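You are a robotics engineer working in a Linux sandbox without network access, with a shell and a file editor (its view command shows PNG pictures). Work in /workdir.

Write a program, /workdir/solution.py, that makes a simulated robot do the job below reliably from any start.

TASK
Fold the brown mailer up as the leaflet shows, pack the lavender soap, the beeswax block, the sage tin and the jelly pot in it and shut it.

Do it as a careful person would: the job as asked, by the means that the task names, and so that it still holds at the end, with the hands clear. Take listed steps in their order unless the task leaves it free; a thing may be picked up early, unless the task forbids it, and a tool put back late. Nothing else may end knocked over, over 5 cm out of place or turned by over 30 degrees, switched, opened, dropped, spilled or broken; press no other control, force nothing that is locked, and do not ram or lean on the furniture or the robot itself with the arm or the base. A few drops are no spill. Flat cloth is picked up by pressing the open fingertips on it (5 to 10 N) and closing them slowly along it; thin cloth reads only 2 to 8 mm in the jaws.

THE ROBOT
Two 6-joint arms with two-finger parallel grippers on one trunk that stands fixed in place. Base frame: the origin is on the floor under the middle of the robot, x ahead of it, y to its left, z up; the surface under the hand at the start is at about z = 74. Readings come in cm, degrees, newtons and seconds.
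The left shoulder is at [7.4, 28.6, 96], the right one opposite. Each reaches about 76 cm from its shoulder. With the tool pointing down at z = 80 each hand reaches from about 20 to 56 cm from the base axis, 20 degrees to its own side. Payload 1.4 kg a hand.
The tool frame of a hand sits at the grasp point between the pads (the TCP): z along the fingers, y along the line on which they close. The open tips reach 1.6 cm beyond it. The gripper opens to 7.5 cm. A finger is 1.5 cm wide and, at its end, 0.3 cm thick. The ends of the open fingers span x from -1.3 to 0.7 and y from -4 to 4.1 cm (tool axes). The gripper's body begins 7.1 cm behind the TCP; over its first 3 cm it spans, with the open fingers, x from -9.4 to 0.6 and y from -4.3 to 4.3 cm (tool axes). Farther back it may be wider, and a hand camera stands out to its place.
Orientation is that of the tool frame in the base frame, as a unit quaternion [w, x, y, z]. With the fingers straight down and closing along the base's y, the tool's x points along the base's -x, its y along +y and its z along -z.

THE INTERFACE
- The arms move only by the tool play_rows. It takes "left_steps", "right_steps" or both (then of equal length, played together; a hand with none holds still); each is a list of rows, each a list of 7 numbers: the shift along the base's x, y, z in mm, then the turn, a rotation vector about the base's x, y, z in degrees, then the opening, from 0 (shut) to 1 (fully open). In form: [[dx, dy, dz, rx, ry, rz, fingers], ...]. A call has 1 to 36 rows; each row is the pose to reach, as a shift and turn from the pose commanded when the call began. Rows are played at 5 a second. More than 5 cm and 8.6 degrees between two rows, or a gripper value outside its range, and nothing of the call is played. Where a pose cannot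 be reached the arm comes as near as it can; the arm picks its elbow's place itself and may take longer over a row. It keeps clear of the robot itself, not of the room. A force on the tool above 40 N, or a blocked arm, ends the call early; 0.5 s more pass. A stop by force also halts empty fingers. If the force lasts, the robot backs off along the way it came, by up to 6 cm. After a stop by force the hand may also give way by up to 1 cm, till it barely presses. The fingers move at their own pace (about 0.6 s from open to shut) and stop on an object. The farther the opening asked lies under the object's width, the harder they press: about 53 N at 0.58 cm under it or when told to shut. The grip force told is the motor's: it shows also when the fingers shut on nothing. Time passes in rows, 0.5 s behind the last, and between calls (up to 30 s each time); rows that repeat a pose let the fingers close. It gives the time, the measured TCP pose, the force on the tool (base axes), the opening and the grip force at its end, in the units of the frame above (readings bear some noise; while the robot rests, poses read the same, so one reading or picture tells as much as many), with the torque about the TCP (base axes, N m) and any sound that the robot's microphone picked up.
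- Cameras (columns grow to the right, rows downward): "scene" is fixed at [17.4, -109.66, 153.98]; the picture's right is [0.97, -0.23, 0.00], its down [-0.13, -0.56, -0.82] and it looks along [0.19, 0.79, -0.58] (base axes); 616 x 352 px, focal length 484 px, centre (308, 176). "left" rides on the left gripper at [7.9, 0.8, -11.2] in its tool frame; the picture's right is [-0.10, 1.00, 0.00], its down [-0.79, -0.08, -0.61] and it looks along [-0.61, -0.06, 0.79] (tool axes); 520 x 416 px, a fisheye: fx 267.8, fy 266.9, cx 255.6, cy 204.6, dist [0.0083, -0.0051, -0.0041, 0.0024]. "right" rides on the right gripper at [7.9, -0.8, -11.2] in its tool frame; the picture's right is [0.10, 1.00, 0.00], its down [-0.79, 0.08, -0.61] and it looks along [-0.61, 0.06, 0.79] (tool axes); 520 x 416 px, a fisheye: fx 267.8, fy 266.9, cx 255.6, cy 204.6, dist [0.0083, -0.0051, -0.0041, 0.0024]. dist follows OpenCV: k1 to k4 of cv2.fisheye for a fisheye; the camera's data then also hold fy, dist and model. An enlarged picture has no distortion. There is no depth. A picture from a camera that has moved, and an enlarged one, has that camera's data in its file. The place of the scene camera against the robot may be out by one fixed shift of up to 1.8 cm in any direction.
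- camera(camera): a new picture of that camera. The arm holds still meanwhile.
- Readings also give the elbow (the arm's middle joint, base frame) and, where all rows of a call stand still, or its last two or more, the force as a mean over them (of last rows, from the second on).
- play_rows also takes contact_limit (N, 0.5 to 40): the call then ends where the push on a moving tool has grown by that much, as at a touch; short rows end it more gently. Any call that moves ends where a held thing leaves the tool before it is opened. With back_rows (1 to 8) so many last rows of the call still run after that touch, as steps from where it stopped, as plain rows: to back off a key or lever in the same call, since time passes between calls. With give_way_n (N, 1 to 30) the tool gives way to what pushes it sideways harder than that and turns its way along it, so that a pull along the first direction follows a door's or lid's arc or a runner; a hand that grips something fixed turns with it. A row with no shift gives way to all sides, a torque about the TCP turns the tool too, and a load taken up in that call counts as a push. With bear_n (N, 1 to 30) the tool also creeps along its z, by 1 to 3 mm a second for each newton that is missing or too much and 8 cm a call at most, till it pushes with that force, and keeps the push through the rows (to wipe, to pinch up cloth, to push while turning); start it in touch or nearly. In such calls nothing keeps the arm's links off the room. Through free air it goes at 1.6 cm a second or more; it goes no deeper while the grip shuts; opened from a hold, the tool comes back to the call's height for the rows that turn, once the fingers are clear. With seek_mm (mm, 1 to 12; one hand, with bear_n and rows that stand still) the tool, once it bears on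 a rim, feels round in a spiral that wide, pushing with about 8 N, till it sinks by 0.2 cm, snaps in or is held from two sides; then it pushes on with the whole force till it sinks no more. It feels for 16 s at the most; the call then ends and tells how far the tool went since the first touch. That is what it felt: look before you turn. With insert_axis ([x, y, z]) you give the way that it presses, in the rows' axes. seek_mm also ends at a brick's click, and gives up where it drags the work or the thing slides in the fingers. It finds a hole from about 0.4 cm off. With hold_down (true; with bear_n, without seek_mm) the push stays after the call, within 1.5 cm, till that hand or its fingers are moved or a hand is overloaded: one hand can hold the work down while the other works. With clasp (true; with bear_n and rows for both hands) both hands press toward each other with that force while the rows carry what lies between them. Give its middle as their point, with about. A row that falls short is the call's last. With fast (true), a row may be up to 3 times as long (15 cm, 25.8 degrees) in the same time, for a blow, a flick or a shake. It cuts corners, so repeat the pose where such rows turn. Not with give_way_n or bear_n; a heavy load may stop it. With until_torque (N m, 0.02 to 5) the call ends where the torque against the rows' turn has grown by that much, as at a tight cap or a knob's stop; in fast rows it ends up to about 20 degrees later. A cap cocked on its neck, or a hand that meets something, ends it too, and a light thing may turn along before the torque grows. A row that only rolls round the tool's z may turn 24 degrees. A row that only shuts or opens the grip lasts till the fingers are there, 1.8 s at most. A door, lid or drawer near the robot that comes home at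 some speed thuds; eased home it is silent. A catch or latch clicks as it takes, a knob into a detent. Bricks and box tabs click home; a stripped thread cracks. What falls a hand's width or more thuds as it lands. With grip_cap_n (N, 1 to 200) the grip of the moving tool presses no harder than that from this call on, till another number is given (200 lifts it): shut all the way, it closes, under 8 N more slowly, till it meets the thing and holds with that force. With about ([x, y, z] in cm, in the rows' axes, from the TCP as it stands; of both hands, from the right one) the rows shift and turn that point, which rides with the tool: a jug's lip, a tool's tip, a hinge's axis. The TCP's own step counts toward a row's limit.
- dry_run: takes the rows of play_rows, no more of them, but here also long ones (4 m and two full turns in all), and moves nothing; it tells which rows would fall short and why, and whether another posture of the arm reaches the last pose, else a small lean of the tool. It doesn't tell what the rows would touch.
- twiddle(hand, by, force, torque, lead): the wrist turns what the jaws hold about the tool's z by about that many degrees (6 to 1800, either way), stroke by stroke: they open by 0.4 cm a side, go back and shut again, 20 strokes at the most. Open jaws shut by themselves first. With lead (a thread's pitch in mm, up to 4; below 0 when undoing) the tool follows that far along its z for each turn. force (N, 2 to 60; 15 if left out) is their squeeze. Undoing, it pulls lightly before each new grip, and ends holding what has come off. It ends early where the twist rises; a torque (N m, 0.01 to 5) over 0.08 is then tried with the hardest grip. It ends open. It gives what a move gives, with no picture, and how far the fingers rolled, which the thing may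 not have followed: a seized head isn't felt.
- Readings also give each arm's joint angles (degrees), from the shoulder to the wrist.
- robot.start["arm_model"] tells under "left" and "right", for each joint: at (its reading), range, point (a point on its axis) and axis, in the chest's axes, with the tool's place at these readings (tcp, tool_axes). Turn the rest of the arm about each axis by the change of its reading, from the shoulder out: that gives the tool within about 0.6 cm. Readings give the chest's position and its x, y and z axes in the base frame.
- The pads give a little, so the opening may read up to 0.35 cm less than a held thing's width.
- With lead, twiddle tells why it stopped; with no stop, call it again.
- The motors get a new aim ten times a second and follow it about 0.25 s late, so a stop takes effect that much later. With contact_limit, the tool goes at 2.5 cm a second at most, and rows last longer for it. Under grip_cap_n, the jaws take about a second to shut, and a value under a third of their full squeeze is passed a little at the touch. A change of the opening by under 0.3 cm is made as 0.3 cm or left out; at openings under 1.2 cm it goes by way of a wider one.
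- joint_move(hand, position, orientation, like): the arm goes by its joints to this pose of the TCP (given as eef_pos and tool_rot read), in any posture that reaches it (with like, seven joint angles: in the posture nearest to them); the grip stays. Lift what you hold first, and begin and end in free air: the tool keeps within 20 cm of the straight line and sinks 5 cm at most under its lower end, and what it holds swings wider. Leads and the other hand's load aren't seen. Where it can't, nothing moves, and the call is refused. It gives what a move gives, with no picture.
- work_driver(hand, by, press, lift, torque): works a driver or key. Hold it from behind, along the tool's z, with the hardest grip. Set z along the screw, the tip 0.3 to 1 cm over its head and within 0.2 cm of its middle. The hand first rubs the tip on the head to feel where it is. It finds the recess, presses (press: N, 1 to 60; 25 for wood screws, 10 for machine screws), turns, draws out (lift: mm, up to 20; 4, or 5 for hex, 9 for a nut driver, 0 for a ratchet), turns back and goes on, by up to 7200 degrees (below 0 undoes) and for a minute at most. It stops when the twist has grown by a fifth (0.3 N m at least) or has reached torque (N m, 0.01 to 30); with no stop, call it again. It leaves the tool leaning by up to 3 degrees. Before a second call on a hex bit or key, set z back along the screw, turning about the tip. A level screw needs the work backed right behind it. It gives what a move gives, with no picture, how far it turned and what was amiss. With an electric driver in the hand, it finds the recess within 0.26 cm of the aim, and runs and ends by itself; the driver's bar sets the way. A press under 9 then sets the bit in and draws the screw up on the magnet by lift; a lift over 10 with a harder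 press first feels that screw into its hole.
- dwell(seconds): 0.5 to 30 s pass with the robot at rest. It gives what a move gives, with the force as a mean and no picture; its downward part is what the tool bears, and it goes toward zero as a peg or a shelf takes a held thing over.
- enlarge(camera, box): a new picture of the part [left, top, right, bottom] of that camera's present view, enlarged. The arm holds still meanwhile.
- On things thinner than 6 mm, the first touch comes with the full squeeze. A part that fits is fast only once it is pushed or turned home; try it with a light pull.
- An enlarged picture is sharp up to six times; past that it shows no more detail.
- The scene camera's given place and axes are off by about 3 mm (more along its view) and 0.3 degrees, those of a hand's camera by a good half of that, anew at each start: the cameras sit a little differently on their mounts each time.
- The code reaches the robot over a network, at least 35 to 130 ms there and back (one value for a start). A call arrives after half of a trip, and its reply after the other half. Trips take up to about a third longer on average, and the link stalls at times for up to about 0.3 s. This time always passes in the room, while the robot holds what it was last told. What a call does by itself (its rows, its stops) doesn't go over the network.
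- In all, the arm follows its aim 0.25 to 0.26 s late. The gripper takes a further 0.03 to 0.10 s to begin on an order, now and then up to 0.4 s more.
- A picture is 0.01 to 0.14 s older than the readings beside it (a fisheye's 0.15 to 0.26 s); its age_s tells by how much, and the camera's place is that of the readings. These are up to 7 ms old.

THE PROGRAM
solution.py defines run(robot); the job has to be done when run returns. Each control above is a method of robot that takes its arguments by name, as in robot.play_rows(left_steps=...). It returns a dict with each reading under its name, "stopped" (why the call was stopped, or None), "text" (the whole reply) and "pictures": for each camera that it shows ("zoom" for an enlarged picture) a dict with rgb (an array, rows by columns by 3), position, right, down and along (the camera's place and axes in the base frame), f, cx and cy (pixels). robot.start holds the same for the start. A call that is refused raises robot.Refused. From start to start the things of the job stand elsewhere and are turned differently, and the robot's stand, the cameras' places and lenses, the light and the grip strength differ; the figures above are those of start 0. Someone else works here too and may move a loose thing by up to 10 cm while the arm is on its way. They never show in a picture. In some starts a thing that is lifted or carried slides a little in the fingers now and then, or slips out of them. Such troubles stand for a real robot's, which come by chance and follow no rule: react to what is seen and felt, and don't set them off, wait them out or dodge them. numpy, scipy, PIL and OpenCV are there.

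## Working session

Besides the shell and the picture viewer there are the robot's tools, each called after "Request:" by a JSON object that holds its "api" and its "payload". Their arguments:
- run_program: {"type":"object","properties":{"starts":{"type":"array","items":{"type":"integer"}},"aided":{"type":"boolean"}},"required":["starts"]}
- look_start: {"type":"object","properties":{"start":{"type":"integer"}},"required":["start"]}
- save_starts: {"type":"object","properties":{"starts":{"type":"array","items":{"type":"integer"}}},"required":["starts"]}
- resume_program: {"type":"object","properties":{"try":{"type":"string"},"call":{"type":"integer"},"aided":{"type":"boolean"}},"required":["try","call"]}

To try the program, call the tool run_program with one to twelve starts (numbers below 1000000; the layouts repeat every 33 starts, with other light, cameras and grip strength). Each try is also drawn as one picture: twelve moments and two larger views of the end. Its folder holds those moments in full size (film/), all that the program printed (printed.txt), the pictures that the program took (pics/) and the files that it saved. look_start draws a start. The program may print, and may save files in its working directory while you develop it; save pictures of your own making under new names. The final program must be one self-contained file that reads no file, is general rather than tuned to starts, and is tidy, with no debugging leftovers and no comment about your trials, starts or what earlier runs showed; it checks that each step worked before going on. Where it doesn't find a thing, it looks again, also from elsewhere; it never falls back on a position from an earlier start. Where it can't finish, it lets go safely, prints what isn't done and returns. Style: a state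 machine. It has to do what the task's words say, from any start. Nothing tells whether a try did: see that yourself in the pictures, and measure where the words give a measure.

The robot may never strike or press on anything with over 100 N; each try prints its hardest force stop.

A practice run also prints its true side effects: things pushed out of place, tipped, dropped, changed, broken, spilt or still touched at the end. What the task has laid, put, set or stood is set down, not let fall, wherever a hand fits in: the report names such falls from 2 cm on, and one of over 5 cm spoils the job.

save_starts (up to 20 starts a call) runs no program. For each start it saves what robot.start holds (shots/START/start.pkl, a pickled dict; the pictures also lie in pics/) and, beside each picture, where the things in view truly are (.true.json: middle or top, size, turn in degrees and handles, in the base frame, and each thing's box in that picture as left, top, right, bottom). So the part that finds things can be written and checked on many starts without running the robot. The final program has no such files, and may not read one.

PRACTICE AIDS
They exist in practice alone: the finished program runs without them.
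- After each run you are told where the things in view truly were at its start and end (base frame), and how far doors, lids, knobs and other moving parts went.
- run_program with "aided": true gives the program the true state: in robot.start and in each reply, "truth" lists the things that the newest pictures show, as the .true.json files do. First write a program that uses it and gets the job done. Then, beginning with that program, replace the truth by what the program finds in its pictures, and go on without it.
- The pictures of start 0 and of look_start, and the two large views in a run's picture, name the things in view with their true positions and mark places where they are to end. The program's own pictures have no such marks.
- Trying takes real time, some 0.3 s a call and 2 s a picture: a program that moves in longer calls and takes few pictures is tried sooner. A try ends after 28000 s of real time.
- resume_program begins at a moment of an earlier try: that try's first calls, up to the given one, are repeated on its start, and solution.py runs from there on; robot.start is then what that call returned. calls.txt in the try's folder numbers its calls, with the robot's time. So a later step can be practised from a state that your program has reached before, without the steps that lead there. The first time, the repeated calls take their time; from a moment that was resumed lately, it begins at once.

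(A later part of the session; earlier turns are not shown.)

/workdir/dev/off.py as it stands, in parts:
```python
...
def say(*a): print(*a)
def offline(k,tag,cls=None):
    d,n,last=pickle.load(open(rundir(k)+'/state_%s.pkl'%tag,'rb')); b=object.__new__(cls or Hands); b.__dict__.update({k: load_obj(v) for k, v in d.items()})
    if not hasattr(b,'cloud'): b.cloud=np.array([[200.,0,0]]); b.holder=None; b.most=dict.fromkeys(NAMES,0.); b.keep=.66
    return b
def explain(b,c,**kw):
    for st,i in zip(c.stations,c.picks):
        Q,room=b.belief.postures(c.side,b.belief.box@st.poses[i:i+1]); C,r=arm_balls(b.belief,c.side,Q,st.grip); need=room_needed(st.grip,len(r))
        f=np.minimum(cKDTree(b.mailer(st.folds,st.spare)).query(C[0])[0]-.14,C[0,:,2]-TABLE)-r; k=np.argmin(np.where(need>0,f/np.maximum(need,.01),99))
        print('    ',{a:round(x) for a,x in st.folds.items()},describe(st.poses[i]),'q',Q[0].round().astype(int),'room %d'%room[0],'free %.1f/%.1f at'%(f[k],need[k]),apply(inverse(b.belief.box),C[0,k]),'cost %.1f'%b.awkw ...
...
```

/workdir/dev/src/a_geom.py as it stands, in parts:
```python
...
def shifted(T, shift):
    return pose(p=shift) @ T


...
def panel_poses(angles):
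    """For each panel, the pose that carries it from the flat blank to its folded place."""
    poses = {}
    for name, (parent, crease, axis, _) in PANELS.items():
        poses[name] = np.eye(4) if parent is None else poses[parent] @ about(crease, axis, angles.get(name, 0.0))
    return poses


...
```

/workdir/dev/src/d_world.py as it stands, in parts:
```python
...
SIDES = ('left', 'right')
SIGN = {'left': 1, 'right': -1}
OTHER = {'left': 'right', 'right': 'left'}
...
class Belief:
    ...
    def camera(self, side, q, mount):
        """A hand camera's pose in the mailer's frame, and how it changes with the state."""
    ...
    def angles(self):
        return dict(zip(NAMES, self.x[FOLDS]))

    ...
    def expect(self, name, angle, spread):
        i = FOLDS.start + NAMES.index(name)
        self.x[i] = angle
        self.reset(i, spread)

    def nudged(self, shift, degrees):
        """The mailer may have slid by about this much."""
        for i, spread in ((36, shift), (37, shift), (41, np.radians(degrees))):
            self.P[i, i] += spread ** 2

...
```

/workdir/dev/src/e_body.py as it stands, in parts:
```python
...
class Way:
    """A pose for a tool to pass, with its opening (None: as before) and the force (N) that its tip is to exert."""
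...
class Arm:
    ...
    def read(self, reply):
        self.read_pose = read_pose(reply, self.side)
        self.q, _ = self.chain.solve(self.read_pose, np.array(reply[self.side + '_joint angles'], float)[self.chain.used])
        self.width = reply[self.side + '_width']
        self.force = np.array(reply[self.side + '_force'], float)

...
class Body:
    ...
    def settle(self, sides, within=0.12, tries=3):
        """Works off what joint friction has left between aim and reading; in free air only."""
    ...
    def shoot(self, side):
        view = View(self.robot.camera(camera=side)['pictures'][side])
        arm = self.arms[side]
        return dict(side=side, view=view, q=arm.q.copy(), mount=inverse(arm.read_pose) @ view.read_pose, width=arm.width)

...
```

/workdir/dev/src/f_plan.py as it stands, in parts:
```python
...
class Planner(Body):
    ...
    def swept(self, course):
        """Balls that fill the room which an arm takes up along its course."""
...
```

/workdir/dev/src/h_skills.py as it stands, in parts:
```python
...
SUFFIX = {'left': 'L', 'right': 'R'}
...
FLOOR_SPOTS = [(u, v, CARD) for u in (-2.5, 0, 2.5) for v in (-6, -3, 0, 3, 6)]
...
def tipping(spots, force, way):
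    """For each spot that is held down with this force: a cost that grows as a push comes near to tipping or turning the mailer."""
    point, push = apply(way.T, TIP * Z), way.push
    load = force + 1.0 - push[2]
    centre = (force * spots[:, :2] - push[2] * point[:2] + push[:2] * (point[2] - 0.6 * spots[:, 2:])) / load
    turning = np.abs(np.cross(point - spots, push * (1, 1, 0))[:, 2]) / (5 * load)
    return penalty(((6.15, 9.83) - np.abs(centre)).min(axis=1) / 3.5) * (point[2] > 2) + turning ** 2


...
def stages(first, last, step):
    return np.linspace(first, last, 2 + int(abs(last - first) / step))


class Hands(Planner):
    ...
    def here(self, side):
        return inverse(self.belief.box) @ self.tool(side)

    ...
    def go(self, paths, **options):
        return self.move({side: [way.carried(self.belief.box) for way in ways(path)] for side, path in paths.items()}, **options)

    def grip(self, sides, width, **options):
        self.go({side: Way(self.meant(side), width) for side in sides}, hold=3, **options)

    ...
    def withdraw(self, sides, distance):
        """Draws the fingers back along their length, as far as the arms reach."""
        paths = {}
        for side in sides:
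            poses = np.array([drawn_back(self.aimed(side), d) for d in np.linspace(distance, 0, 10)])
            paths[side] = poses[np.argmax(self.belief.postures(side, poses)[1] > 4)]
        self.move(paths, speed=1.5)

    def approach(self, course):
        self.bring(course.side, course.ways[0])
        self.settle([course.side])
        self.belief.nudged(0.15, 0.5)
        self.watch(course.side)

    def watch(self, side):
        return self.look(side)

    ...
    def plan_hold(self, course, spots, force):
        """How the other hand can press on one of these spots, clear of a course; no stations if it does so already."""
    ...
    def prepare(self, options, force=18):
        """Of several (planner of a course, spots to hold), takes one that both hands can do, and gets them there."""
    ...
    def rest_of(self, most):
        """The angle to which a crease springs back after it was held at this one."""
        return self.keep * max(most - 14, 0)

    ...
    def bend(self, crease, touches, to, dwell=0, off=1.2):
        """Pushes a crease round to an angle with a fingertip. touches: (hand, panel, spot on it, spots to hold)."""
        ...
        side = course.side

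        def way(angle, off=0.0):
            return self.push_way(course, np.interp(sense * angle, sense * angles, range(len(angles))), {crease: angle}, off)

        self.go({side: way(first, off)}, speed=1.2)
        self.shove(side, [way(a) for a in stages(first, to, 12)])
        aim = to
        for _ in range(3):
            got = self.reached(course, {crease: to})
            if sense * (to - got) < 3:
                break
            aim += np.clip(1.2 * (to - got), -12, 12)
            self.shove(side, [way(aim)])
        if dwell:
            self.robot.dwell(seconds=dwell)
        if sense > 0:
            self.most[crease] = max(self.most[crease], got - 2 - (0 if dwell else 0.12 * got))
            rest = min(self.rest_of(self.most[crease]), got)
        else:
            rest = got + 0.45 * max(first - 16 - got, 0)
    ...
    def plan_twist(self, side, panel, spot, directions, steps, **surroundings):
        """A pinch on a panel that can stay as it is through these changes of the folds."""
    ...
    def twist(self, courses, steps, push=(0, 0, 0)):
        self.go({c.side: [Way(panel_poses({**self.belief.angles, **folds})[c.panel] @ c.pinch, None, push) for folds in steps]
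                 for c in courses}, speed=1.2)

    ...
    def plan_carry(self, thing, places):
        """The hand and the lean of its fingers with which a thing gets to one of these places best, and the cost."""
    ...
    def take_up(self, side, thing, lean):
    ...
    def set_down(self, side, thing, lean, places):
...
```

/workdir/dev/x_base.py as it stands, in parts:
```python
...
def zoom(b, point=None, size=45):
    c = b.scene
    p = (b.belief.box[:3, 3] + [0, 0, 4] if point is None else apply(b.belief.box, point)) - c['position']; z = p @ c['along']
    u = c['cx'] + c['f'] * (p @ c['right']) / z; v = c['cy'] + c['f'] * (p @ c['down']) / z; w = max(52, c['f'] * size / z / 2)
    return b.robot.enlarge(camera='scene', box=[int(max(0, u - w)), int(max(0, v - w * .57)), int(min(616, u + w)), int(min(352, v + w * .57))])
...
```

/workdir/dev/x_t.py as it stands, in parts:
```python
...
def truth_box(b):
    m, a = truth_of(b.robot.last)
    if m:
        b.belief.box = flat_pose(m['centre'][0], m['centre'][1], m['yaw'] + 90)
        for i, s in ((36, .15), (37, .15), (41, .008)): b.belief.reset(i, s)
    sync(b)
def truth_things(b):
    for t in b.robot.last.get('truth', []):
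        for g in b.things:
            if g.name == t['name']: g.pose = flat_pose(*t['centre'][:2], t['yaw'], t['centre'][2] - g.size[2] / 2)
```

```bash
cd /workdir/dev; cat src/h_skills.py | tail -n +261; cat x_base.py x_t.py x_a.py
```

```text
        self.belief.expect(crease, rest, 7)
        self.belief.nudged(0.3, 1)
        self.watch(side)

    def plan_twist(self, side, panel, spot, directions, steps, **surroundings):
        """A pinch on a panel that can stay as it is through these changes of the folds."""
        grips, angles = pinching(spot, directions), self.belief.angles
        first, last = panel_poses(angles)[panel] @ grips, panel_poses({**angles, **steps[-1]})[panel] @ grips
        stations = ([Station(drawn_back(first, 4.5), 3.0), Station(first, 3.0, spare=(panel,))]
                    + [Station(panel_poses({**angles, **folds})[panel] @ grips, CARD, folds=folds, spare=(panel,)) for folds in steps]
                    + [Station(drawn_back(last, 4.0), 2.0, folds=steps[-1], spare=(panel,))])
        course = self.plan_rigid(side, stations, **surroundings)
        course.panel, course.pinch = panel, grips[course.picks[0]]
        return course

    def twist(self, courses, steps, push=(0, 0, 0)):
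        self.go({c.side: [Way(panel_poses({**self.belief.angles, **folds})[c.panel] @ c.pinch, None, push) for folds in steps]
                 for c in courses}, speed=1.2)

    def seize(self, courses):
        for course in courses:
            self.approach(course)
        self.twist(courses, [{}])
        self.settle([course.side for course in courses], 0.2)
        self.grip([course.side for course in courses], 0)

    def release(self, courses):
        self.grip([course.side for course in courses], 2.0)
        self.withdraw([course.side for course in courses], 5.0)

    def plan_roll(self, side):
        """The inner finger leads the flap over the ears; the outer one then comes down outside, and the two squeeze."""
        s, (outer, top, inner) = SIGN[side], (name + SUFFIX[side] for name in ('outer', 'top', 'inner'))
        first, stations = self.belief.angles[outer], []
        for raised, rolled, lean, width, force, reach in (
                (first - 14, 4, 35, 0, 0, 8), (first - 8, 4, 35, 0, 0, 4.3), (60, 8, 32, 0, 1.5, 4.3), (88, 18, 28, 0, 3, 4.3),
                (90, 35, 22, 0, 4, 4.3), (90, 55, 15, 0, 4.5, 4.3), (90, 72, 8, 3, 5, 4.3), (90, 88, 0, 6.8, 5, 4.3),
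                (90, 105, 0, 6.2, 4, 4.3), (90, 120, 0, 5, 4, 4.3), (90, 135, 0, 4.1, 4, 4.3), (90, 150, 0, 3.1, 4, 4.3),
                (90, 165, 0, 2.1, 2, 4.3), (90, 180, 0, 0.9, 0, 4.3)):
            folds = {outer: raised, top: min(0.75 * rolled, 90), inner: rolled - min(0.75 * rolled, 90)}
            T = panel_poses(folds)[inner]
            push = force * (T[:3, 2] - s * T[:3, 1] * np.interp(raised + rolled, (150, 200), (0.4, 0)))
            poses = [pad(apply(T, (u, s * (16.81 + reach), -0.15)), slanting(ahead, -lean * s), -X, s * Y, width)
                     for u in (-1.5, -0.5, 0.5) for ahead in (16, 22, 28, 34, 40)]
            stations.append(Station(poses, width, push, folds, (outer, top, inner, 'frontear' + SUFFIX[side], 'backear' + SUFFIX[side])))
        return self.plan_rigid(side, stations)

    def roll(self, side):
        """Rolls a side wall over the ears, squeezes it and drags its tabs down; tells whether they clicked."""
        course = self.prepare([(lambda: self.plan_roll(side), FLOOR_SPOTS)])
        self.shove(side, course.ways[1:], speed=0.8)
        self.grip([side], 0)
        clicked = 'click' in self.reply['text']
        for push in (0, 12, 18, 24):
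            if not clicked:
                self.go({side: Way(course.ways[-1].T, 0, -push * Z)}, speed=0.8, hold=5, grip_cap_n=9)
                clicked = 'click' in self.reply['text']
        self.go({side: course.ways[-1].T})
        self.grip([side], 3.0)
        self.go({side: shifted(self.meant(side), 7.5 * Z)}, speed=1.5, grip_cap_n=200)
        for name in ('outer', 'top', 'inner'):
            self.belief.expect(name + SUFFIX[side], 90, 2.5)
        return clicked

    def press_home(self, side):
        """Presses on the top of a rolled wall; tells whether its tabs clicked."""
        poses = touching(np.array([0.7, 9.35 * SIGN[side], 6.7]), -Z, UPRIGHT)
        course = self.plan_rigid(side, [Station(shifted(poses, 2 * Z), dislike=3 * (1 + poses[:, 2, 2])), Station(poses, push=-19 * Z)],
                                 others=self.balls(OTHER[side]))
        above, down = course.ways
        self.approach(course)
        self.go({side: [down.T, down]}, speed=0.7, hold=2)
        clicked = 'click' in self.reply['text']
        self.go({side: [down.T, above]})
        return clicked

    # shutting

    def crease_wing(self, side):
        wing = 'wing' + SUFFIX[side]
        self.bend(wing, [(hand, wing, (18.2, 13.0 * SIGN[side]), FLOOR_SPOTS) for hand in (side, OTHER[side])], 150, dwell=15)

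    def plan_tuck(self):
        angles = self.belief.angles
        lid = 88 - angles['back'] - 8
        for to in (92, 86, 80):
            steps = [{'lid': lid, 'tuck': a} for a in (to / 3, to * 2 / 3, to)] + [{'tuck': 0.55 * to}]
            course = min((self.plan_twist(side, 'tuck', (27.6, 5.0 * SIGN[side]), SIGN[side] * np.arange(180, 260, 10), steps)
                          for side in SIDES), key=lambda course: course.cost)
            if course.cost < 1.5:
                break
        return course, lid, to

    def crease_tuck(self):
        course, lid, to = self.plan_tuck()
        self.seize([course])
        first = self.belief.angles
        self.twist([course], [{'lid': first['lid'] + min(2 * s, 1) * (lid - first['lid']), 'tuck': first['tuck'] + s * (to - first['tuck'])}
                              for s in np.linspace(0, 1, 8)], push=-4 * Z)
        self.robot.dwell(seconds=15)
        self.twist([course], [{'lid': lid, 'tuck': 0.8 * to}, {'tuck': 0.55 * to}])
        self.release([course])
        self.most['tuck'] = to - 4
        self.belief.expect('tuck', self.rest_of(to - 4), 6)

    def plan_shut(self, side):
        """One fingertip on the tuck flap, which leads it in; a fingertip of the other hand on the lid."""
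        s, angles = SIGN[side], self.belief.angles
        lowering = [{'lid': a, 'tuck': angles['tuck'] + min(a - angles['lid'], 10)} for a in np.linspace(angles['lid'], 50, 4)]
        tucking = [{'tuck': b, 'lid': a} for a, b in ((50, 75), (50, 90), (52, 105), (55, 120), (62, 120), (68, 118), (72, 114))]
        leader = self.plan_push(side, ('tuck', (27.8, 2.0 * s), 1), lowering + tucking)
        marks = [{'lid': mark['lid'], 'tuck': mark['tuck']} for mark in lowering[-1:] + tucking]
        later = Course(side, leader.stations[5:], leader.picks[5:], leader.cost)
        presser = self.plan_push(OTHER[side], ('lid', (17.0, -4.5 * s), 1), marks + [{'lid': a, 'tuck': 100} for a in (82, 91)], others=self.swept(later))
        return leader, presser

    def shut(self):
        leader, presser = min((self.plan_shut(side) for side in SIDES), key=lambda pair: max(course.cost for course in pair))
        self.approach(leader)
        self.go({leader.side: self.push_way(leader, 0, off=1.2)}, speed=1.2)
        self.go({leader.side: [self.push_way(leader, k) for k in range(4)]}, speed=0.8)
        for name, angle in leader.marks[3].items():
            self.belief.expect(name, angle, 5)
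        self.holder = leader.side
        self.approach(presser)
        self.holder = None
        self.go({presser.side: self.push_way(presser, 0, off=0.2)}, speed=0.8)

        def both(k):
            lead, press = self.push_way(leader, k + 3), self.push_way(presser, k)
            angles = {**self.belief.angles, **presser.marks[k]}
            share = lever(angles, 'lid', apply(lead.T, TIP * Z), lead.push) / MOMENT['lid']
            press.push *= max(1 - share, 0.2)
            return {leader.side: lead, presser.side: press}

        for k in range(1, 8):
            self.go(both(k), speed=0.6)
        self.go({leader.side: self.push_way(leader, 10, off=2.5)}, speed=0.8)
        self.withdraw([leader.side], 4)
        for k in (8, 9):
            press = self.push_way(presser, k)
            press.push *= 2.2
            self.go({presser.side: press}, speed=0.5)
        self.robot.dwell(seconds=15)
        self.go({presser.side: [self.push_way(presser, 9, off=0.01), self.push_way(presser, 9, off=3)]}, speed=0.6)

    # the goods

    def plan_setting(self, side, thing, lean, places, width, heights):
        """How a hand is to stand at a thing that lies at one of these places, and above it."""
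        settings, dislike = thing.settings()
        poses = (np.array(places)[:, None] @ settings @ thing.held(lean)).reshape(-1, 4, 4)
        return self.plan_rigid(side, [Station(poses, width, dislike=np.tile(dislike, len(places)))]
                               + [Station(shifted(poses, z * Z), width) for z in heights])

    def plan_take(self, side, thing, lean):
        return self.plan_setting(side, thing, lean, [inverse(self.belief.box) @ thing.pose], min(thing.size[1] + 2.6, OPEN), (4,))

    def plan_put(self, side, thing, lean, places):
        return self.plan_setting(side, thing, lean, places, thing.size[1] + 0.7, (3.5, 7.2))

    def plan_carry(self, thing, places):
        """The hand and the lean of its fingers with which a thing gets to one of these places best, and the cost."""
        best = np.inf, None, None
        for side in sorted(SIDES, key=lambda side: -SIGN[side] * thing.pose[1, 3]):
            for lean in (25, 35, 15, 45, 0):
                take = self.plan_take(side, thing, lean).cost
                if take < min(best[0], AWKWARD):
                    put = self.plan_put(side, thing, lean, places).cost
                    best = min(best, (max(take, put) + 0.3 * min(take, put), side, lean), key=lambda plan: plan[0])
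                if best[0] < 0.7:
                    return best
        return best

    def take_up(self, side, thing, lean):
        down, above = self.plan_take(side, thing, lean).ways
        self.bring(side, above)
        self.settle([side])
        self.go({side: down}, speed=1.2)
        self.settle([side], 0.2)
        self.grip([side], 0, grip_cap_n=25)
        self.go({side: shifted(down.T, 3 * Z)}, speed=1.2)

    def set_down(self, side, thing, lean, places):
        down, _, above = self.plan_put(side, thing, lean, places).ways
        self.bring(side, Way(above.T), load=thing.load(lean))
        self.settle([side])
        self.watch(side)
        self.go({side: shifted(down.T, 1.0 * Z)}, speed=1.2)
        self.settle([side])
        self.go({side: shifted(down.T, -0.15 * Z)}, speed=0.5)
        self.grip([side], down.grip)
        thing.pose = self.tool(side) @ inverse(thing.held(lean))
        self.go({side: above}, speed=1.2, grip_cap_n=200)
import json, pickle
class Log:
    """dev wrapper: records every call"""
    def __init__(s, robot):
        s.r = robot; s.start = robot.start; s.Refused = robot.Refused; s.log = []; s.last = robot.start
        s.f = open('log.pkl', 'wb'); s.n = 0; s.add('start', {}, robot.start)
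    def add(s, name, kw, r):
        pickle.dump(dict(n=s.n, name=name, kw=kw, r={k: v for k, v in r.items() if k != 'pictures'}), s.f); s.f.flush()
    def __getattr__(s, name):
        def call(**kw):
            r = getattr(s.r, name)(**kw); s.n += 1; s.add(name, kw, r); s.last = r
            return r
        return call

np.set_printoptions(precision=1, suppress=True, linewidth=200)
TN = {'front wall': 'front', 'back wall': 'back', 'lid': 'lid', 'tuck flap': 'tuck'}
for _s, _n in (('L', 'left'), ('R', 'right')):
    TN.update({_n + ' outer wall': 'outer' + _s, _n + ' wall top': 'top' + _s, _n + ' inner wall': 'inner' + _s, _n + ' front ear': 'frontear' + _s, _n + ' back ear': 'backear' + _s, _n + ' lid wing': 'wing' + _s})
def truth_of(r):
    T = {t['name']: t for t in r.get('truth', [])}
    return T.get('brown mailer'), {TN[n[13:]]: t['now'] for n, t in T.items() if n[13:] in TN}
def tell(b, tag, *sides):
    m, a = truth_of(b.robot.last)
    s = ' '.join('%s %s>%s F%s w%.1f' % (h[0], apply(inverse(b.belief.box) @ b.tool(h), [0, 0, TIP]), apply(inverse(b.belief.box) @ b.aimed(h), [0, 0, TIP]), np.round(b.arms[h].force), b.arms[h].width) for h in sides)
    snd = [l for l in b.robot.last['text'].split('\n') if 'sound' in l or 'heard' in l]
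    say('#%d' % b.robot.n, tag, s, '|', m and '%s %d %d' % (m['centre'], m['yaw'] + 90, m['tilt']), {k: round(v, 1) if abs(v) < 10 else round(v) for k, v in a.items() if abs(v) > 2}, b.robot.last['stopped'] or '', *snd)
def zoom(b, point=None, size=45):
    c = b.scene
    p = (b.belief.box[:3, 3] + [0, 0, 4] if point is None else apply(b.belief.box, point)) - c['position']; z = p @ c['along']
    u = c['cx'] + c['f'] * (p @ c['right']) / z; v = c['cy'] + c['f'] * (p @ c['down']) / z; w = max(52, c['f'] * size / z / 2)
    return b.robot.enlarge(camera='scene', box=[int(max(0, u - w)), int(max(0, v - w * .57)), int(min(616, u + w)), int(min(352, v + w * .57))])
def dev_start(robot):
    b = Body(Log(robot)); b.scene = {k: v for k, v in robot.start['pictures']['scene'].items() if k != 'rgb'}; m, _ = truth_of(robot.start)
    b.belief.box = flat_pose(m['centre'][0], m['centre'][1], m['yaw'] + 90)
    for i, s in ((36, .5), (37, .5), (41, .01)): b.belief.reset(i, s)
    return b
def dump_obj(o):
    if isinstance(o, (Belief, Chain, Arm)) or isinstance(o, Thing): return ('OBJ', type(o).__name__, {k: dump_obj(v) for k, v in o.__dict__.items()})
    if isinstance(o, dict): return {k: dump_obj(v) for k, v in o.items()}
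    if isinstance(o, list): return [dump_obj(v) for v in o]
    return o
def load_obj(o):
    if isinstance(o, tuple) and len(o) == 3 and isinstance(o[0], str) and o[0] == 'OBJ':
        r = object.__new__(globals()[o[1]]); r.__dict__.update({k: load_obj(v) for k, v in o[2].items()}); return r
    if isinstance(o, dict): return {k: load_obj(v) for k, v in o.items()}
    if isinstance(o, list): return [load_obj(v) for v in o]
    return o
def save_state(b, tag):
    d = {k: dump_obj(v) for k, v in b.__dict__.items() if k not in ('robot', 'reply', 'shots')}
    pickle.dump((d, b.robot.n, {k: v for k, v in b.robot.last.items() if k != 'pictures'}), open('state_%s.pkl' % tag, 'wb'))
    say('STATE', tag, 'at call', b.robot.n)
def resume(robot, cls=None):
    import base64, zlib
    d, n, last = pickle.loads(zlib.decompress(base64.b64decode(STATE)))
    b = object.__new__(cls or Body); b.__dict__.update({k: load_obj(v) for k, v in d.items()}); b.robot = Log(robot); b.robot.n = n; b.robot.last = last; b.reply = last; b.shots = {}
    for a in b.arms.values(): a.arrivals = getattr(a, 'arrivals', 0)
    return b
def say(*a):
    with open('say.txt', 'a') as f: print(*a, file=f)

def dev_look(self, side):
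    shot = self.shoot(side); prior = self.belief
    self.belief, share = observe(prior, shot)
    m, a = truth_of(self.robot.last); B = self.belief
    pickle.dump((dump_obj(prior), {k: v for k, v in shot.items() if k != 'view'}, {k: v for k, v in self.robot.last['pictures'][side].items()}, m, a), open('look_%d.pkl' % self.robot.n, 'wb'))
    say('   #%d look %s %s' % (self.robot.n, side[0], share and round(share, 2)), B.box[:2, 3], '%.1f' % yaw_of(B.box), ' '.join('%s %.0f~%.0f(%s)' % (k, v, B.doubts[k], '%.0f' % a[k] if k in a else '?') for k, v in B.angles.items() if prior.doubts[k] > 2.6))
    return share
Body.look = dev_look
import inspect, time
def describe(T):
    z = T[:3, 2]; return '(%d %d c%d)' % (np.degrees(np.arctan2(z[0], -z[2])), np.degrees(np.arctan2(z[1], -z[2])), yaw_of(T))
SEEN = {}
def changes(b):
    m, a = truth_of(b.robot.last); out = []
    if m:
        p = (*m['centre'][:2], m['yaw'] + 90, m['tilt'])
        if np.abs(np.subtract(p, SEEN.get('box', (0,) * 4)) * (1, 1, .2, .2)).max() > .25: SEEN['box'] = p; out.append('BOX %.1f %.1f %d t%d' % p)
    for k, v in a.items():
        if abs(v - SEEN.get(k, 0)) > 1.9: SEEN[k] = v; out.append('%s %d' % (k, round(v)))
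    for t in b.robot.last.get('truth', []):
        if not t['name'].startswith('brown') and 'centre' in t:
            p = (*t['centre'], t.get('tilt', 0))
            if np.abs(np.subtract(p, SEEN.get(t['name'], (0,) * 4)) * (1, 1, 1, .1)).max() > .3:
                SEEN[t['name']] = p; out.append('%s %s t%d' % (t['name'].split()[1].upper(), apply(inverse(b.belief.box), t['centre']), p[3]))
    snd = [l[:90] for l in b.robot.last['text'].split('\n') if re.search('sound|heard|reach|would|click', l)]
    return ' '.join(out + snd + ([str(b.robot.last['stopped'])[:90]] if b.robot.last['stopped'] else []))
def caller():
    return '<'.join('%s' % f.function for f in inspect.stack(0)[2:7] if f.function not in ('go', 'shove', 'move', 'w', 'bring', 'prepare', 'approach', '<lambda>', 'watch'))[:22]
def traced(cls, name, after):
    f = getattr(cls, name)
    def w(self, *a, **k):
        t = time.process_time(); r = f(self, *a, **k); after(self, r, time.process_time() - t, *a); return r
    setattr(cls, name, w)
def _move(b, r, t, paths):
    Bi = inverse(b.belief.box); s = ''
    for h in paths:
        if h == getattr(b, 'holder', None) and len(paths) > 1: continue
        p = apply(Bi @ b.tool(h), TIP * Z); s += ' %s%s lag%s F%s w%.1f' % (h[0], p, apply(Bi @ b.aimed(h), TIP * Z) - p, np.round(b.arms[h].force).astype(int), b.arms[h].width)
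    say('#%d' % b.robot.n, caller() + re.sub(r' +', ' ', s).replace('[ ', '[').replace(' ]', ']'), '|', changes(b))
def _follow(b, r, t, side, *a):
    c = changes(b)
    if c or not r: say('#%d' % b.robot.n, 'TRAVEL', side, r, c)
def _plan(b, c, t, side, *a):
  if 'plan_setting' not in caller(): say('   plan', caller(), side[0], '%.1f' % c.cost, '%.0fs' % t, describe(c.ways[0].T), describe(c.ways[-1].T), apply(c.ways[0].T, TIP * Z))
def _route(b, r, t, side, *a):
    if r is None or t > 8: say('   route', side, r is not None, '%.0fs' % t)
traced(Body, 'move', _move); traced(Body, 'follow', _follow); traced(Planner, 'plan_rigid', _plan); traced(Planner, 'plan_supple', _plan); traced(Planner, 'route', _route)
def sync(b, spread=1.5):
    m, a = truth_of(b.robot.last)
    for k, v in a.items(): b.belief.expect(k, v, spread if abs(v) > 1 else .2)
def truth_box(b):
    m, a = truth_of(b.robot.last)
    if m:
        b.belief.box = flat_pose(m['centre'][0], m['centre'][1], m['yaw'] + 90)
        for i, s in ((36, .15), (37, .15), (41, .008)): b.belief.reset(i, s)
    sync(b)
def truth_things(b):
    for t in b.robot.last.get('truth', []):
        for g in b.things:
            if g.name == t['name']: g.pose = flat_pose(*t['centre'][:2], t['yaw'], t['centre'][2] - g.size[2] / 2)
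def upgrade(b):
    b.cloud = np.array([[200., 0, 0]]); b.holder = 'left'; b.most = dict.fromkeys(NAMES, 0.); b.keep = .66; b.things = make_things()
    b.most.update(front=146, back=141, wingL=70, outerL=80)
def clouds(b, without=None):
    b.cloud = np.vstack([[[200., 0, 0]]] + [t.points() for t in b.things if t.pose is not None and t is not without])
def pack(b):
    b.let_go()
    for t, (u, v) in zip(b.things, ((2.7, 5.1), (-1.9, 5.1), (.4, -5.3), (.4, -.2))):
        b.robot.camera(camera='scene'); truth_things(b); clouds(b, t); P = [flat_pose(u, v, 0, CARD)]
        cost, side, lean = b.plan_carry(t, P); say(t.name, cost, side, lean)
        b.take_up(side, t, lean); b.set_down(side, t, lean, P); b.shoot(side)
    clouds(b)
def run(robot):
    b = resume(robot, Hands); truth_box(b)
    for w in SIDES[::-1]: b.crease_wing(w); truth_box(b); zoom(b)
    save_state(b, 'b')
    pack(b); truth_box(b)
    save_state(b, 'c')
    b.crease_tuck(); zoom(b); truth_box(b)
    save_state(b, 'd')
    b.shut(); zoom(b)
    for w in SIDES: b.retire(w)
    b.robot.dwell(seconds=10); zoom(b); say(truth_of(b.robot.last))
```

```bash
cd /workdir/dev; cat off.py lib.py build.py last.sh pics.sh; cat tx.py tr.py; ls old; ls ../runs | tail -20
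```

```text
from lib import *
import base64,zlib,time
for f in ('x_base.py','x_t.py'): exec(open(f).read())
np.set_printoptions(precision=1,suppress=True,linewidth=200)
def say(*a): print(*a)
def offline(k,tag,cls=None):
    d,n,last=pickle.load(open(rundir(k)+'/state_%s.pkl'%tag,'rb')); b=object.__new__(cls or Hands); b.__dict__.update({k: load_obj(v) for k, v in d.items()})
    if not hasattr(b,'cloud'): b.cloud=np.array([[200.,0,0]]); b.holder=None; b.most=dict.fromkeys(NAMES,0.); b.keep=.66
    return b
def explain(b,c,**kw):
    for st,i in zip(c.stations,c.picks):
        Q,room=b.belief.postures(c.side,b.belief.box@st.poses[i:i+1]); C,r=arm_balls(b.belief,c.side,Q,st.grip); need=room_needed(st.grip,len(r))
        f=np.minimum(cKDTree(b.mailer(st.folds,st.spare)).query(C[0])[0]-.14,C[0,:,2]-TABLE)-r; k=np.argmin(np.where(need>0,f/np.maximum(need,.01),99))
        print('    ',{a:round(x) for a,x in st.folds.items()},describe(st.poses[i]),'q',Q[0].round().astype(int),'room %d'%room[0],'free %.1f/%.1f at'%(f[k],need[k]),apply(inverse(b.belief.box),C[0,k]),'cost %.1f'%b.awkwardness(c.side,st,**kw)[i])
def table(b,c,labels,**kw):
    C=np.array([b.awkwardness(c.side,st,**kw) for st in c.stations]).T
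    R=np.array([b.belief.postures(c.side,b.belief.box@st.poses)[1] for st in c.stations]).T
    for l,row,r in zip(labels,C,R):
        if np.isfinite(row).sum()>=len(row)//2-1: print(l,' '.join('%5.1f'%x if np.isfinite(x) else ('  j%2d'%min(-q,99) if q<=3 else '  hit') for x,q in zip(row,r)))
import sys,glob,json,pickle,os
for _f in sorted(glob.glob('/workdir/dev/src/*.py')): exec(compile(open(_f).read(),_f,'exec'))
np.set_printoptions(precision=2,suppress=True,linewidth=200)
def load_pic(path):
    c=json.load(open(path[:-3]+'json')); c['rgb']=cv2.imread(path)[...,::-1].copy(); return c
def load_start(i): return pickle.load(open(f'/workdir/shots/{i}/start.pkl','rb'))
def start_truth(i):
    T={}
    for c in ['scene','left','right']:
        for t in json.load(open(f'/workdir/shots/{i}/pics/000_{c}.true.json'))['things']: T[t['name']]=t
    return T
def true_box(T):
    c=T['brown mailer']['centre']; a=T['brown mailer']['yaw']+90
    if 'brown mailer left inner wall' in T and 'brown mailer right inner wall' in T:
        d=np.array(T['brown mailer left inner wall']['handles'][0])-T['brown mailer right inner wall']['handles'][0]; a=np.degrees(np.arctan2(-d[0],d[1]))
    return flat_pose(c[0],c[1],a)
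def draw(view,cam_in_box,angles,sc=2,color=(0,255,0),im=None):
    if im is None: im=cv2.resize(view.rgb[...,::-1],None,fx=sc,fy=sc,interpolation=cv2.INTER_CUBIC)
    poses=panel_poses(angles); Ci=inverse(cam_in_box)
    Ts=np.array([poses[n] for n in NAMES])[EDGE_PANEL]
    P=np.einsum('nij,nj->ni',Ts[:,:3,:3],EDGE_PLACE)+Ts[:,:3,3]
    s=np.sign(np.einsum('ni,ni->n',Ts[:,:3,2],cam_in_box[:3,3]-P)); P=P+Ts[:,:3,2]*s[:,None]*CARD/2
    w,b=first_hit(poses,cam_in_box[:3,3],P)
    for p,v in zip(view.project(apply(Ci,P)),b>0.97):
        if v and abs(p).max()<5000: cv2.circle(im,tuple(int(x) for x in ((p+.5)*sc-.5)*16),16,color,-1,cv2.LINE_AA,4)
    return im
def load_log(d):
    L=[]
    with open(d+'/log.pkl','rb') as f:
        while True:
            try: L.append(pickle.load(f))
            except (EOFError,pickle.UnpicklingError): break
    fs=[f for f in sorted(glob.glob(d+'/pics/*.png'),key=lambda f:int(os.path.basename(f).split('_')[0])) if not os.path.basename(f).startswith('000')]
    pe=[e for e in L if e['name'] in('camera','enlarge')]
    for e,f in zip(pe[::-1],fs[::-1]): e['pic']=f
    return L
def runs(n=1): return sorted(glob.glob('/workdir/runs/*'),key=lambda d:int(os.path.basename(d).split('_')[0]))[-n:]
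def rundir(k): return glob.glob('/workdir/runs/%03d_*'%k)[0]
def rp(r,h):
    q=r[h+'_tool_rot']; return pose(Rot.from_quat([*q[1:],q[0]]).as_matrix(),r[h+'_eef_pos'])
def load_look(k,n):
    exec(open('/workdir/dev/x_base.py').read(),globals())
    pr,shot,pic,m,a=pickle.load(open(rundir(k)+'/look_%d.pkl'%n,'rb')); shot['view']=View(pic); return load_obj(pr),shot,m,a
def show_look(b,shot,sc=1.4): return draw(shot['view'],b.camera(shot['side'],shot['q'],shot['mount'])[0],b.angles,sc)
import sys,glob
def text(extra=()):
    return ''.join(open(f).read() for f in sorted(glob.glob('/workdir/dev/src/*.py')))+''.join('\n\n'+open(f).read() for f in extra)
if __name__=='__main__':
    import base64,zlib
    args=[a for a in sys.argv[1:] if ':' not in a]; t=text(['/workdir/dev/x_base.py']+['/workdir/dev/'+a for a in args] if args else [])
    for a in sys.argv[1:]:
        if ':' in a:
            k,tag=a.split(':'); f=glob.glob('/workdir/runs/%s*/state_%s.pkl'%(k,tag))[0]
            import pickle; print(f, 'call', pickle.load(open(f,'rb'))[1])
            t+='\nSTATE=%r\n'%base64.b64encode(zlib.compress(open(f,'rb').read()))
    compile(t,'solution.py','exec')
    open('/workdir/solution.py','w').write(t)
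#!/bin/bash
# prints say.txt (and any traceback) of the newest run(s)
n=$(ls /workdir/runs | sed 's/_.*//' | sort -n | tail -1)
for d in /workdir/runs/${n}_*; do echo "== $d"; cat $d/say.txt 2>/dev/null | tail -n ${1:-100}; tail -n 12 $d/printed.txt; done
#!/bin/bash
# montage of pictures of the newest run: pics.sh pattern cols scale [tail n]
n=$(ls /workdir/runs | sed 's/_.*//' | sort -n | tail -1)
cd /workdir/dev; python3 mont.py m.png ${2:-3} ${3:-1} $(ls /workdir/runs/${n}_*/pics/*${1}*.png | sort -V | tail -n ${4:-12})
from lib import *
L=load_log(rundir(int(sys.argv[1])))
for e in L:
    t=e['r'].get('text','')
    if e['name']=='play_rows' and (e['r']['stopped'] or 'reach' in t or 'sound' in t or 'heard' in t or e['n'] in map(int,sys.argv[2:])): print(e['n'],len(e['kw'].get('left_steps',e['kw'].get('right_steps'))),' '.join(l for l in t.split('\n') if not re.match(r'(left|right|chest|time)[_ :]\w*(pos|rot|force|torque|width|joint|elbow|axes| )',l) or 'hand' in l)[:420])
from lib import *
exec(open('x_base.py').read())
k=int(sys.argv[1])
for name in sys.argv[2:]:
    out=[]; last=None
    for e in load_log(rundir(k)):
        m,a=truth_of(e['r']); v=a.get(name)
        if 'time' in e['r']: t=e['r']['time']
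        if v is not None and (last is None or abs(v-last)>.6 or e['name']=='dwell'): out.append('%.0fs:%.0f'%(t,v)); last=v
    print(k,name,' '.join(out))
k1.py
k2.py
k3.py
k4.py
k5.py
k6.py
src_058
t1.py
t10.py
t11.py
t12.py
t13.py
t14.py
t15.py
t16.py
t17.py
t18.py
t19.py
t2.py
t20.py
t3.py
t4.py
t5.py
t6.py
t7.py
t8.py
t9.py
x_e1.py
x_e10.py
x_e11.py
x_e12.py
x_e13.py
x_e14.py
x_e15.py
x_e16.py
x_e17.py
x_e18.py
x_e19.py
x_e2.py
x_e20.py
x_e21.py
x_e22.py
x_e23.py
x_e24.py
x_e25.py
x_e26.py
x_e27.py
x_e28.py
x_e29.py
x_e3.py
x_e30.py
x_e4.py
x_e5.py
x_e6.py
x_e7.py
x_e8.py
x_e9.py
045_start15
046_start15
047_start15
048_start15
049_start15
050_start15
051_start15
052_start15
053_start15
054_start15
055_start15
056_start15
057_start15
058_start15
059_start15
060_start15
061_start15
062_start15
063_start15
064_start15
```

```bash
cd /workdir
cd dev; python3 - <<'EOF'
import re
p='src/h_skills.py'; s=open(p).read()
old=s[s.index("    def twist(self, courses"):s.index("    def plan_roll")]
new='''    def twist(self, course, steps, push=(0, 0, 0)):
        self.go({course.side: [Way(panel_poses({**self.belief.angles, **folds})[course.panel] @ course.pinch, None, push)
                               for folds in steps]}, speed=1.2)

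    def seize(self, course):
        self.twist(course, [{}])
        self.settle([course.side], 0.2)
        self.grip([course.side], 0)

    def release(self, course):
        self.grip([course.side], 2.0)
        self.withdraw([course.side], 5.0)

'''
s=s.replace(old,new)
old=s[s.index("    def crease_wing"):s.index("    def plan_tuck")]
new='''    def turn_wing(self, side, to=130):
        """Pinches a wing of the lid and turns it in."""
        s, wing = SIGN[side], 'wing' + SUFFIX[side]
        first = self.belief.angles[wing]
        steps = [{wing: a} for a in stages(first, to, 30)[1:]] + [{wing: 0.6 * to}]
        course = self.prepare([(partial(self.plan_twist, side, wing, (20.3, 12.4 * s), s * np.arange(220, 280, 10), steps), FLOOR_SPOTS)])
        self.seize(course)
        self.twist(course, [{wing: a} for a in stages(first, to, 12)])
        self.robot.dwell(seconds=5)
        self.twist(course, [{wing: a} for a in stages(to, 0.6 * to, 12)])
        self.release(course)
        self.most[wing] = to - 15
        self.belief.expect(wing, self.rest_of(to - 15), 9)
        self.belief.nudged(0.3, 1)
        self.watch(side)

    def crease_wing(self, side):
        wing = 'wing' + SUFFIX[side]
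        self.bend(wing, [(hand, wing, (18.6, 12.8 * SIGN[side]), FLOOR_SPOTS) for hand in (side, OTHER[side])], 152, dwell=15)

'''
s=s.replace(old,new)
s=s.replace("self.seize([course])\n        first","self.approach(course)\n        self.seize(course)\n        first").replace("self.twist([course],","self.twist(course,").replace("self.release([course])","self.release(course)")
open(p,'w').write(s)
s=open('x_a.py').read()
s=s.replace("for w in SIDES[::-1]: b.crease_wing(w); truth_box(b); zoom(b)","for w in SIDES: b.turn_wing(w); truth_box(b); b.crease_wing(w); truth_box(b); zoom(b)")
s=s.replace("        b.take_up(side, t, lean); b.set_down(side, t, lean, P); b.shoot(side)","""        for _ in range(3):
            try:
                b.take_up(side, t, lean); b.set_down(side, t, lean, P); b.shoot(side); break
            except Trouble as e:
                say('TROUBLE', e); b.grip([side], 7.5); b.go({side: shifted(b.here(side), 6 * Z)}); b.robot.camera(camera='scene'); truth_things(b); cost, side, lean = b.plan_carry(t, P)""")
open('x_a.py','w').write(s)
EOF
cat > t.py <<'EOF'
from off import *
b=offline(63,'a')
for side in SIDES:
    s, wing = SIGN[side], 'wing' + SUFFIX[side]; to=130; first=0
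    steps = [{wing: a} for a in stages(first, to, 30)[1:]] + [{wing: 0.6 * to}]
    c=b.plan_twist(side, wing, (20.3, 12.4 * s), s * np.arange(220, 280, 10), steps)
    explain(b,c); h=b.plan_hold(c,FLOOR_SPOTS,18); print(h.cost)
EOF
python3 t.py; python3 build.py x_t.py x_a.py 063:a
```

```text
   plan plan_twist<<module> l 0.2 0s (-9 -59 c82) (60 -20 c167) [ 6.7 14.9 15.7]
     {} (-9 -59 c82) q [  1  34  86  53  29 -88] room 27 free 9.0/1.3 at [ 9.4 16.7 26.5] cost 0.0
     {} (-9 -59 c82) q [  6  34  91  38  30 -77] room 27 free 4.8/1.3 at [ 9.1 12.9 24.2] cost 0.0
     {'wingL': 26} (38 -57 c114) q [ 12  15 128 -18  50 -28] room 46 free 4.2/1.3 at [ 2.9 12.1 24.1] cost 0.0
     {'wingL': 52} (54 -47 c141) q [ 23   9 139 -33  81  -5] room 35 free 4.0/1.3 at [ 1.7 10.4 24.1] cost 0.0
     {'wingL': 78} (60 -20 c167) q [ 36  11 135 -28 115  16] room 39 free 3.5/1.3 at [ 1.4  8.4 24.1] cost 0.0
     {'wingL': 104} (60 23 c-165) q [ 44  21 116   0 141  45] room 37 free 2.7/1.3 at [ 2.   6.4 24.1] cost 0.0
     {'wingL': 130} (53 48 c-139) q [ 46  43  77  59 150  95] room 23 free 1.3/1.3 at [ 3.4  4.9 24.2] cost 0.2
     {'wingL': 78} (60 -20 c167) q [ 36  11 135 -28 115  16] room 39 free 3.5/1.3 at [ 1.4  8.4 24.1] cost 0.0
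     {'wingL': 78} (60 -20 c167) q [ 39   2 140 -23 118  18] room 35 free 7.4/1.3 at [-2.2  8.3 26.1] cost 0.0
   plan plan_hold<<module> r 80.1 4s (29 31 c106) (29 31 c106) [2.5 6.  0.7]
80.13226658631004
   plan plan_twist<<module> r 0.1 0s (5 70 c-89) (70 30 c-167) [  5.9 -15.1  15.3]
     {} (5 70 c-89) q [   0   50   66   71   20 -102] room 16 free 9.1/1.3 at [  3.  -19.5  24. ] cost 0.1
     {} (5 70 c-89) q [  6  46  76  50  19 -86] room 17 free 6.3/1.3 at [  3.2 -14.8  23.9] cost 0.1
     {'wingR': 26} (51 68 c-113) q [  8  26 120 -22  33 -32] room 31 free 5.8/1.3 at [  2.1 -13.7  23.9] cost 0.0
     {'wingR': 52} (66 60 c-140) q [ 17  19 138 -49  64  -9] room 37 free 5.5/1.3 at [  0.3 -11.5  23.8] cost 0.0
     {'wingR': 78} (70 30 c-167) q [ 32  18 140 -52 102   5] room 34 free 4.1/1.3 at [-10.4 -12.2  10.5] cost 0.0
     {'wingR': 104} (70 -34 c165) q [ 43  23 128 -36 136  23] room 41 free 3.4/1.3 at [-10.2  -4.6  10.5] cost 0.0
     {'wingR': 130} (65 -61 c138) q [ 48  37  95  21 158  67] room 19 free 1.8/1.3 at [-6.8  2.1 10.5] cost 0.1
     {'wingR': 78} (70 30 c-167) q [ 32  18 140 -52 102   5] room 34 free 4.1/1.3 at [-10.4 -12.2  10.5] cost 0.0
     {'wingR': 78} (70 30 c-167) q [ 33   9 148 -51 104   6] room 26 free 7.8/1.3 at [-14.1 -13.   11.8] cost 0.0
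   plan plan_hold<<module> l 114.3 3s (21 -36 c120) (21 -36 c120) [0.  3.  0.7]
114.3119070887831
/workdir/runs/063_start15/state_a.pkl call 467
```

```bash
cd /workdir/dev; python3 - <<'EOF'
p='src/h_skills.py'; s=open(p).read()
s=s.replace("* (point[2] > 2) + turning ** 2","* (point[2] > 2) * push.any() + turning ** 2")
open(p,'w').write(s)
EOF
cat > t.py <<'EOF'
from off import *
b=offline(63,'a'); b.holder=None
for to in (80,95,110,130):
  cs=[]
  for side in SIDES:
    s, wing = SIGN[side], 'wing' + SUFFIX[side]; first=0
    steps = [{wing: a} for a in stages(first, to, 30)[1:]] + [{wing: 0.6 * to}]
    c=b.plan_twist(side, wing, (20.3, 12.4 * s), s * np.arange(220, 280, 10), steps)
    h=b.plan_hold(c,[(u,-9.4*s,6.7) for u in (-4,0,3)],18); cs.append(c)
    if to<100: h=b.plan_hold(c,FLOOR_SPOTS,18)
  c=b.plan_twist(side, wing, (20.3, 12.4 * s), s * np.arange(220, 280, 10), steps,others=b.swept(cs[0])); print('BOTH',to,c.cost)
EOF
python3 t.py
```

```text
   plan plan_twist<<module> l 0.0 0s (-9 -59 c82) (52 -49 c137) [ 6.7 14.9 15.7]
   plan plan_hold<<module> r 0.1 2s (5 8 c120) (5 8 c120) [-4.  -9.4  6.8]
   plan plan_hold<<module> r 0.4 4s (17 10 c178) (17 10 c178) [-2.5 -3.   0.5]
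   plan plan_twist<<module> r 0.0 0s (3 60 c-90) (52 49 c-137) [  5.9 -14.9  15.7]
   plan plan_hold<<module> l 0.2 2s (17 -10 c-138) (17 -10 c-138) [-4.   9.4  6.9]
   plan plan_hold<<module> l 1.4 3s (29 -31 c166) (29 -31 c166) [0.  0.  0.7]
   plan plan_twist<<module> r 0.0 0s (3 60 c-90) (52 49 c-137) [  5.9 -14.9  15.7]
BOTH 80 0.03129753514919663
   plan plan_twist<<module> l 0.0 0s (-9 -59 c82) (56 -43 c146) [ 6.7 14.9 15.7]
   plan plan_hold<<module> r 0.1 2s (5 8 c120) (5 8 c120) [-4.  -9.4  6.8]
   plan plan_hold<<module> r 0.8 4s (16 26 c-75) (16 26 c-75) [ 2.5 -3.   0.6]
   plan plan_twist<<module> r 0.0 0s (3 60 c-90) (56 43 c-146) [  5.9 -14.9  15.7]
   plan plan_hold<<module> l 0.2 2s (17 -10 c-138) (17 -10 c-138) [-4.   9.4  6.9]
   plan plan_hold<<module> l 1.9 3s (29 -31 c-172) (29 -31 c-172) [0.  0.  0.7]
   plan plan_twist<<module> r 0.7 0s (5 70 c-89) (67 57 c-145) [  5.9 -15.1  15.3]
BOTH 95 0.7003962593209705
   plan plan_twist<<module> l 0.0 0s (-9 -59 c82) (58 -35 c155) [ 6.7 14.9 15.7]
   plan plan_hold<<module> r 0.2 2s (10 17 c140) (10 17 c140) [-4.  -9.4  6.8]
   plan plan_twist<<module> r 0.0 0s (3 60 c-90) (58 35 c-155) [  5.9 -14.9  15.7]
   plan plan_hold<<module> l 0.2 2s (10 -17 c-140) (10 -17 c-140) [-4.   9.4  6.8]
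   plan plan_twist<<module> r 1764.4 0s (5 70 c-89) (69 49 c-155) [  5.9 -15.1  15.3]
BOTH 110 1764.3503015375566
   plan plan_twist<<module> l 0.2 0s (-9 -59 c82) (60 -20 c167) [ 6.7 14.9 15.7]
   plan plan_hold<<module> r 0.7 2s (21 36 c126) (21 36 c126) [-4.  -9.4  7.1]
   plan plan_twist<<module> r 0.1 0s (5 70 c-89) (70 30 c-167) [  5.9 -15.1  15.3]
   plan plan_hold<<module> l 0.6 2s (5 -29 c-178) (5 -29 c-178) [-4.   9.4  6.9]
   plan plan_twist<<module> r 2237.9 0s (5 70 c-89) (70 30 c-167) [  5.9 -15.1  15.3]
BOTH 130 2237.934684344758
```

```bash
cd /workdir/dev; python3 - <<'EOF'
p='src/h_skills.py'; s=open(p).read()
s=s.replace("def turn_wing(self, side, to=130):","def turn_wing(self, side, to=120):")
s=s.replace("s * np.arange(220, 280, 10), steps), FLOOR_SPOTS)])","s * np.arange(220, 280, 10), steps),\n                                [(u, -9.4 * s, 6.7) for u in (-3, 0, 3)])])")
open(p,'w').write(s)
EOF
python3 build.py x_t.py x_a.py 063:a
```

```text
/workdir/runs/063_start15/state_a.pkl call 467
```

Request:
{"api": "resume_program", "payload": {"try": "063_start15", "call": 467, "aided": true}}

```text
start 15: the program ran to its end; ended at 1421 s after 214 calls; force stops 0; side effects: none; picture: runs/065_start15/film.png
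truly, at the start (base frame, cm): brown mailer middle [34.4, 0.3, 74.1], turned -90.0 degrees; lavender soap middle [55.4, -23.8, 75.2], turned -66.0 degrees; brown mailer inside top [34.8, 0.3, 74.3], turned -90.0 degrees; beeswax block middle [42.8, 37.0, 75.0], turned -31.0 degrees; sage tin middle [64.9, 20.8, 75.2], turned 13.0 degrees; jelly pot middle [63.5, -21.9, 75.9], turned -15.0 degrees; brown mailer left outer wall middle [34.3, 13.3, 74.1], turned to 0.0 degrees (shut 90.0, open 0.0); brown mailer right outer wall middle [34.5, -12.7, 74.1], turned to 0.0 degrees (shut 90.0, open 0.0); brown mailer left wall top middle [34.3, 16.8, 74.1], turned to 0.0 degrees (shut 90.0, open 0.0); brown mailer left front ear middle [25.2, 12.5, 74.1], turned to -0.0 degrees (shut 90.0, open 0.0); brown mailer right wall top middle [34.5, -16.1, 74.1], turned to 0.0 degrees (shut 90.0, open 0.0); brown mailer right front ear middle [25.3, -12.0, 74.1], turned to -0.0 degrees (shut 90.0, open 0.0); brown mailer left inner wall middle [34.3, 20.3, 74.1], turned to 0.0 degrees (shut 90.0, open 0.0); brown mailer right inner wall middle [34.6, -19.6, 74.1], turned to 0.0 degrees (shut 90.0, open 0.0); brown mailer right back ear middle [43.7, -11.8, 74.1], turned to 0.0 degrees (shut 90.0, open 0.0); brown mailer front wall middle [25.1, 0.3, 74.1], turned to 0.0 degrees (shut 90.0, open 0.0)
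truly, at the end (base frame, cm): brown mailer middle [40.8, -2.2, 74.1], turned -87.0 degrees; lavender soap middle [41.3, -7.4, 75.5], turned 4.0 degrees; brown mailer inside top [41.2, -2.2, 74.3], turned -87.0 degrees; beeswax block middle [40.8, -2.3, 75.3], turned 1.0 degrees; sage tin middle [37.0, 2.6, 76.7], turned 139.0 degrees; jelly pot middle [43.3, 3.2, 76.2], turned -76.0 degrees; brown mailer right lid wing middle [41.2, -10.6, 82.7], turned to 98.6 degrees (shut 90.0, open 0.0); brown mailer right wall top middle [41.3, -11.7, 80.5], turned to 85.9 degrees (shut 90.0, open 0.0); brown mailer right outer wall middle [41.3, -12.1, 77.3], turned to 89.6 degrees (shut 90.0, open 0.0); brown mailer right inner wall middle [41.3, -11.3, 77.4], turned to 93.5 degrees (shut 90.0, open 0.0); brown mailer tuck flap middle [35.1, -2.5, 87.8], turned to 52.5 degrees (shut 90.0, open 0.0); brown mailer left lid wing middle [40.2, 6.4, 82.7], turned to 90.5 degrees (shut 90.0, open 0.0); brown mailer left wall top middle [40.2, 7.3, 80.5], turned to 86.5 degrees (shut 90.0, open 0.0); brown mailer left outer wall middle [40.2, 7.6, 77.3], turned to 89.6 degrees (shut 90.0, open 0.0); brown mailer left inner wall middle [40.3, 6.9, 77.4], turned to 92.8 degrees (shut 90.0, open 0.0); brown mailer lid middle [42.3, -2.1, 84.4], turned to 47.4 degrees (shut 90.0, open 0.0)
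truly, parts that move: brown mailer left outer wall turns from 90 (shut) to 0 (open) degrees: 0 at the start, 0 to 89.6 on the way, 89.6 at the end; brown mailer right outer wall turns from 90 (shut) to 0 (open) degrees: 0 at the start, 0 to 90 on the way, 89.6 at the end; brown mailer left wall top turns from 90 (shut) to 0 (open) degrees: 0 at the start, 0 to 86.6 on the way, 86.5 at the end; brown mailer left front ear turns from 90 (shut) to 0 (open) degrees: -0 at the start, -0 to 89.5 on the way, 89.5 at the end; brown mailer right wall top turns from 90 (shut) to 0 (open) degrees: 0 at the start, 0 to 85.9 on the way, 85.9 at the end; brown mailer right front ear turns from 90 (shut) to 0 (open) degrees: -0 at the start, -0 to 89.7 on the way, 89.5 at the end; brown mailer left inner wall turns from 90 (shut) to 0 (open) degrees: 0 at the start, 0 to 92.8 on the way, 92.8 at the end; brown mailer right inner wall turns from 90 (shut) to 0 (open) degrees: 0 at the start, 0 to 93.5 on the way, 93.5 at the end
```

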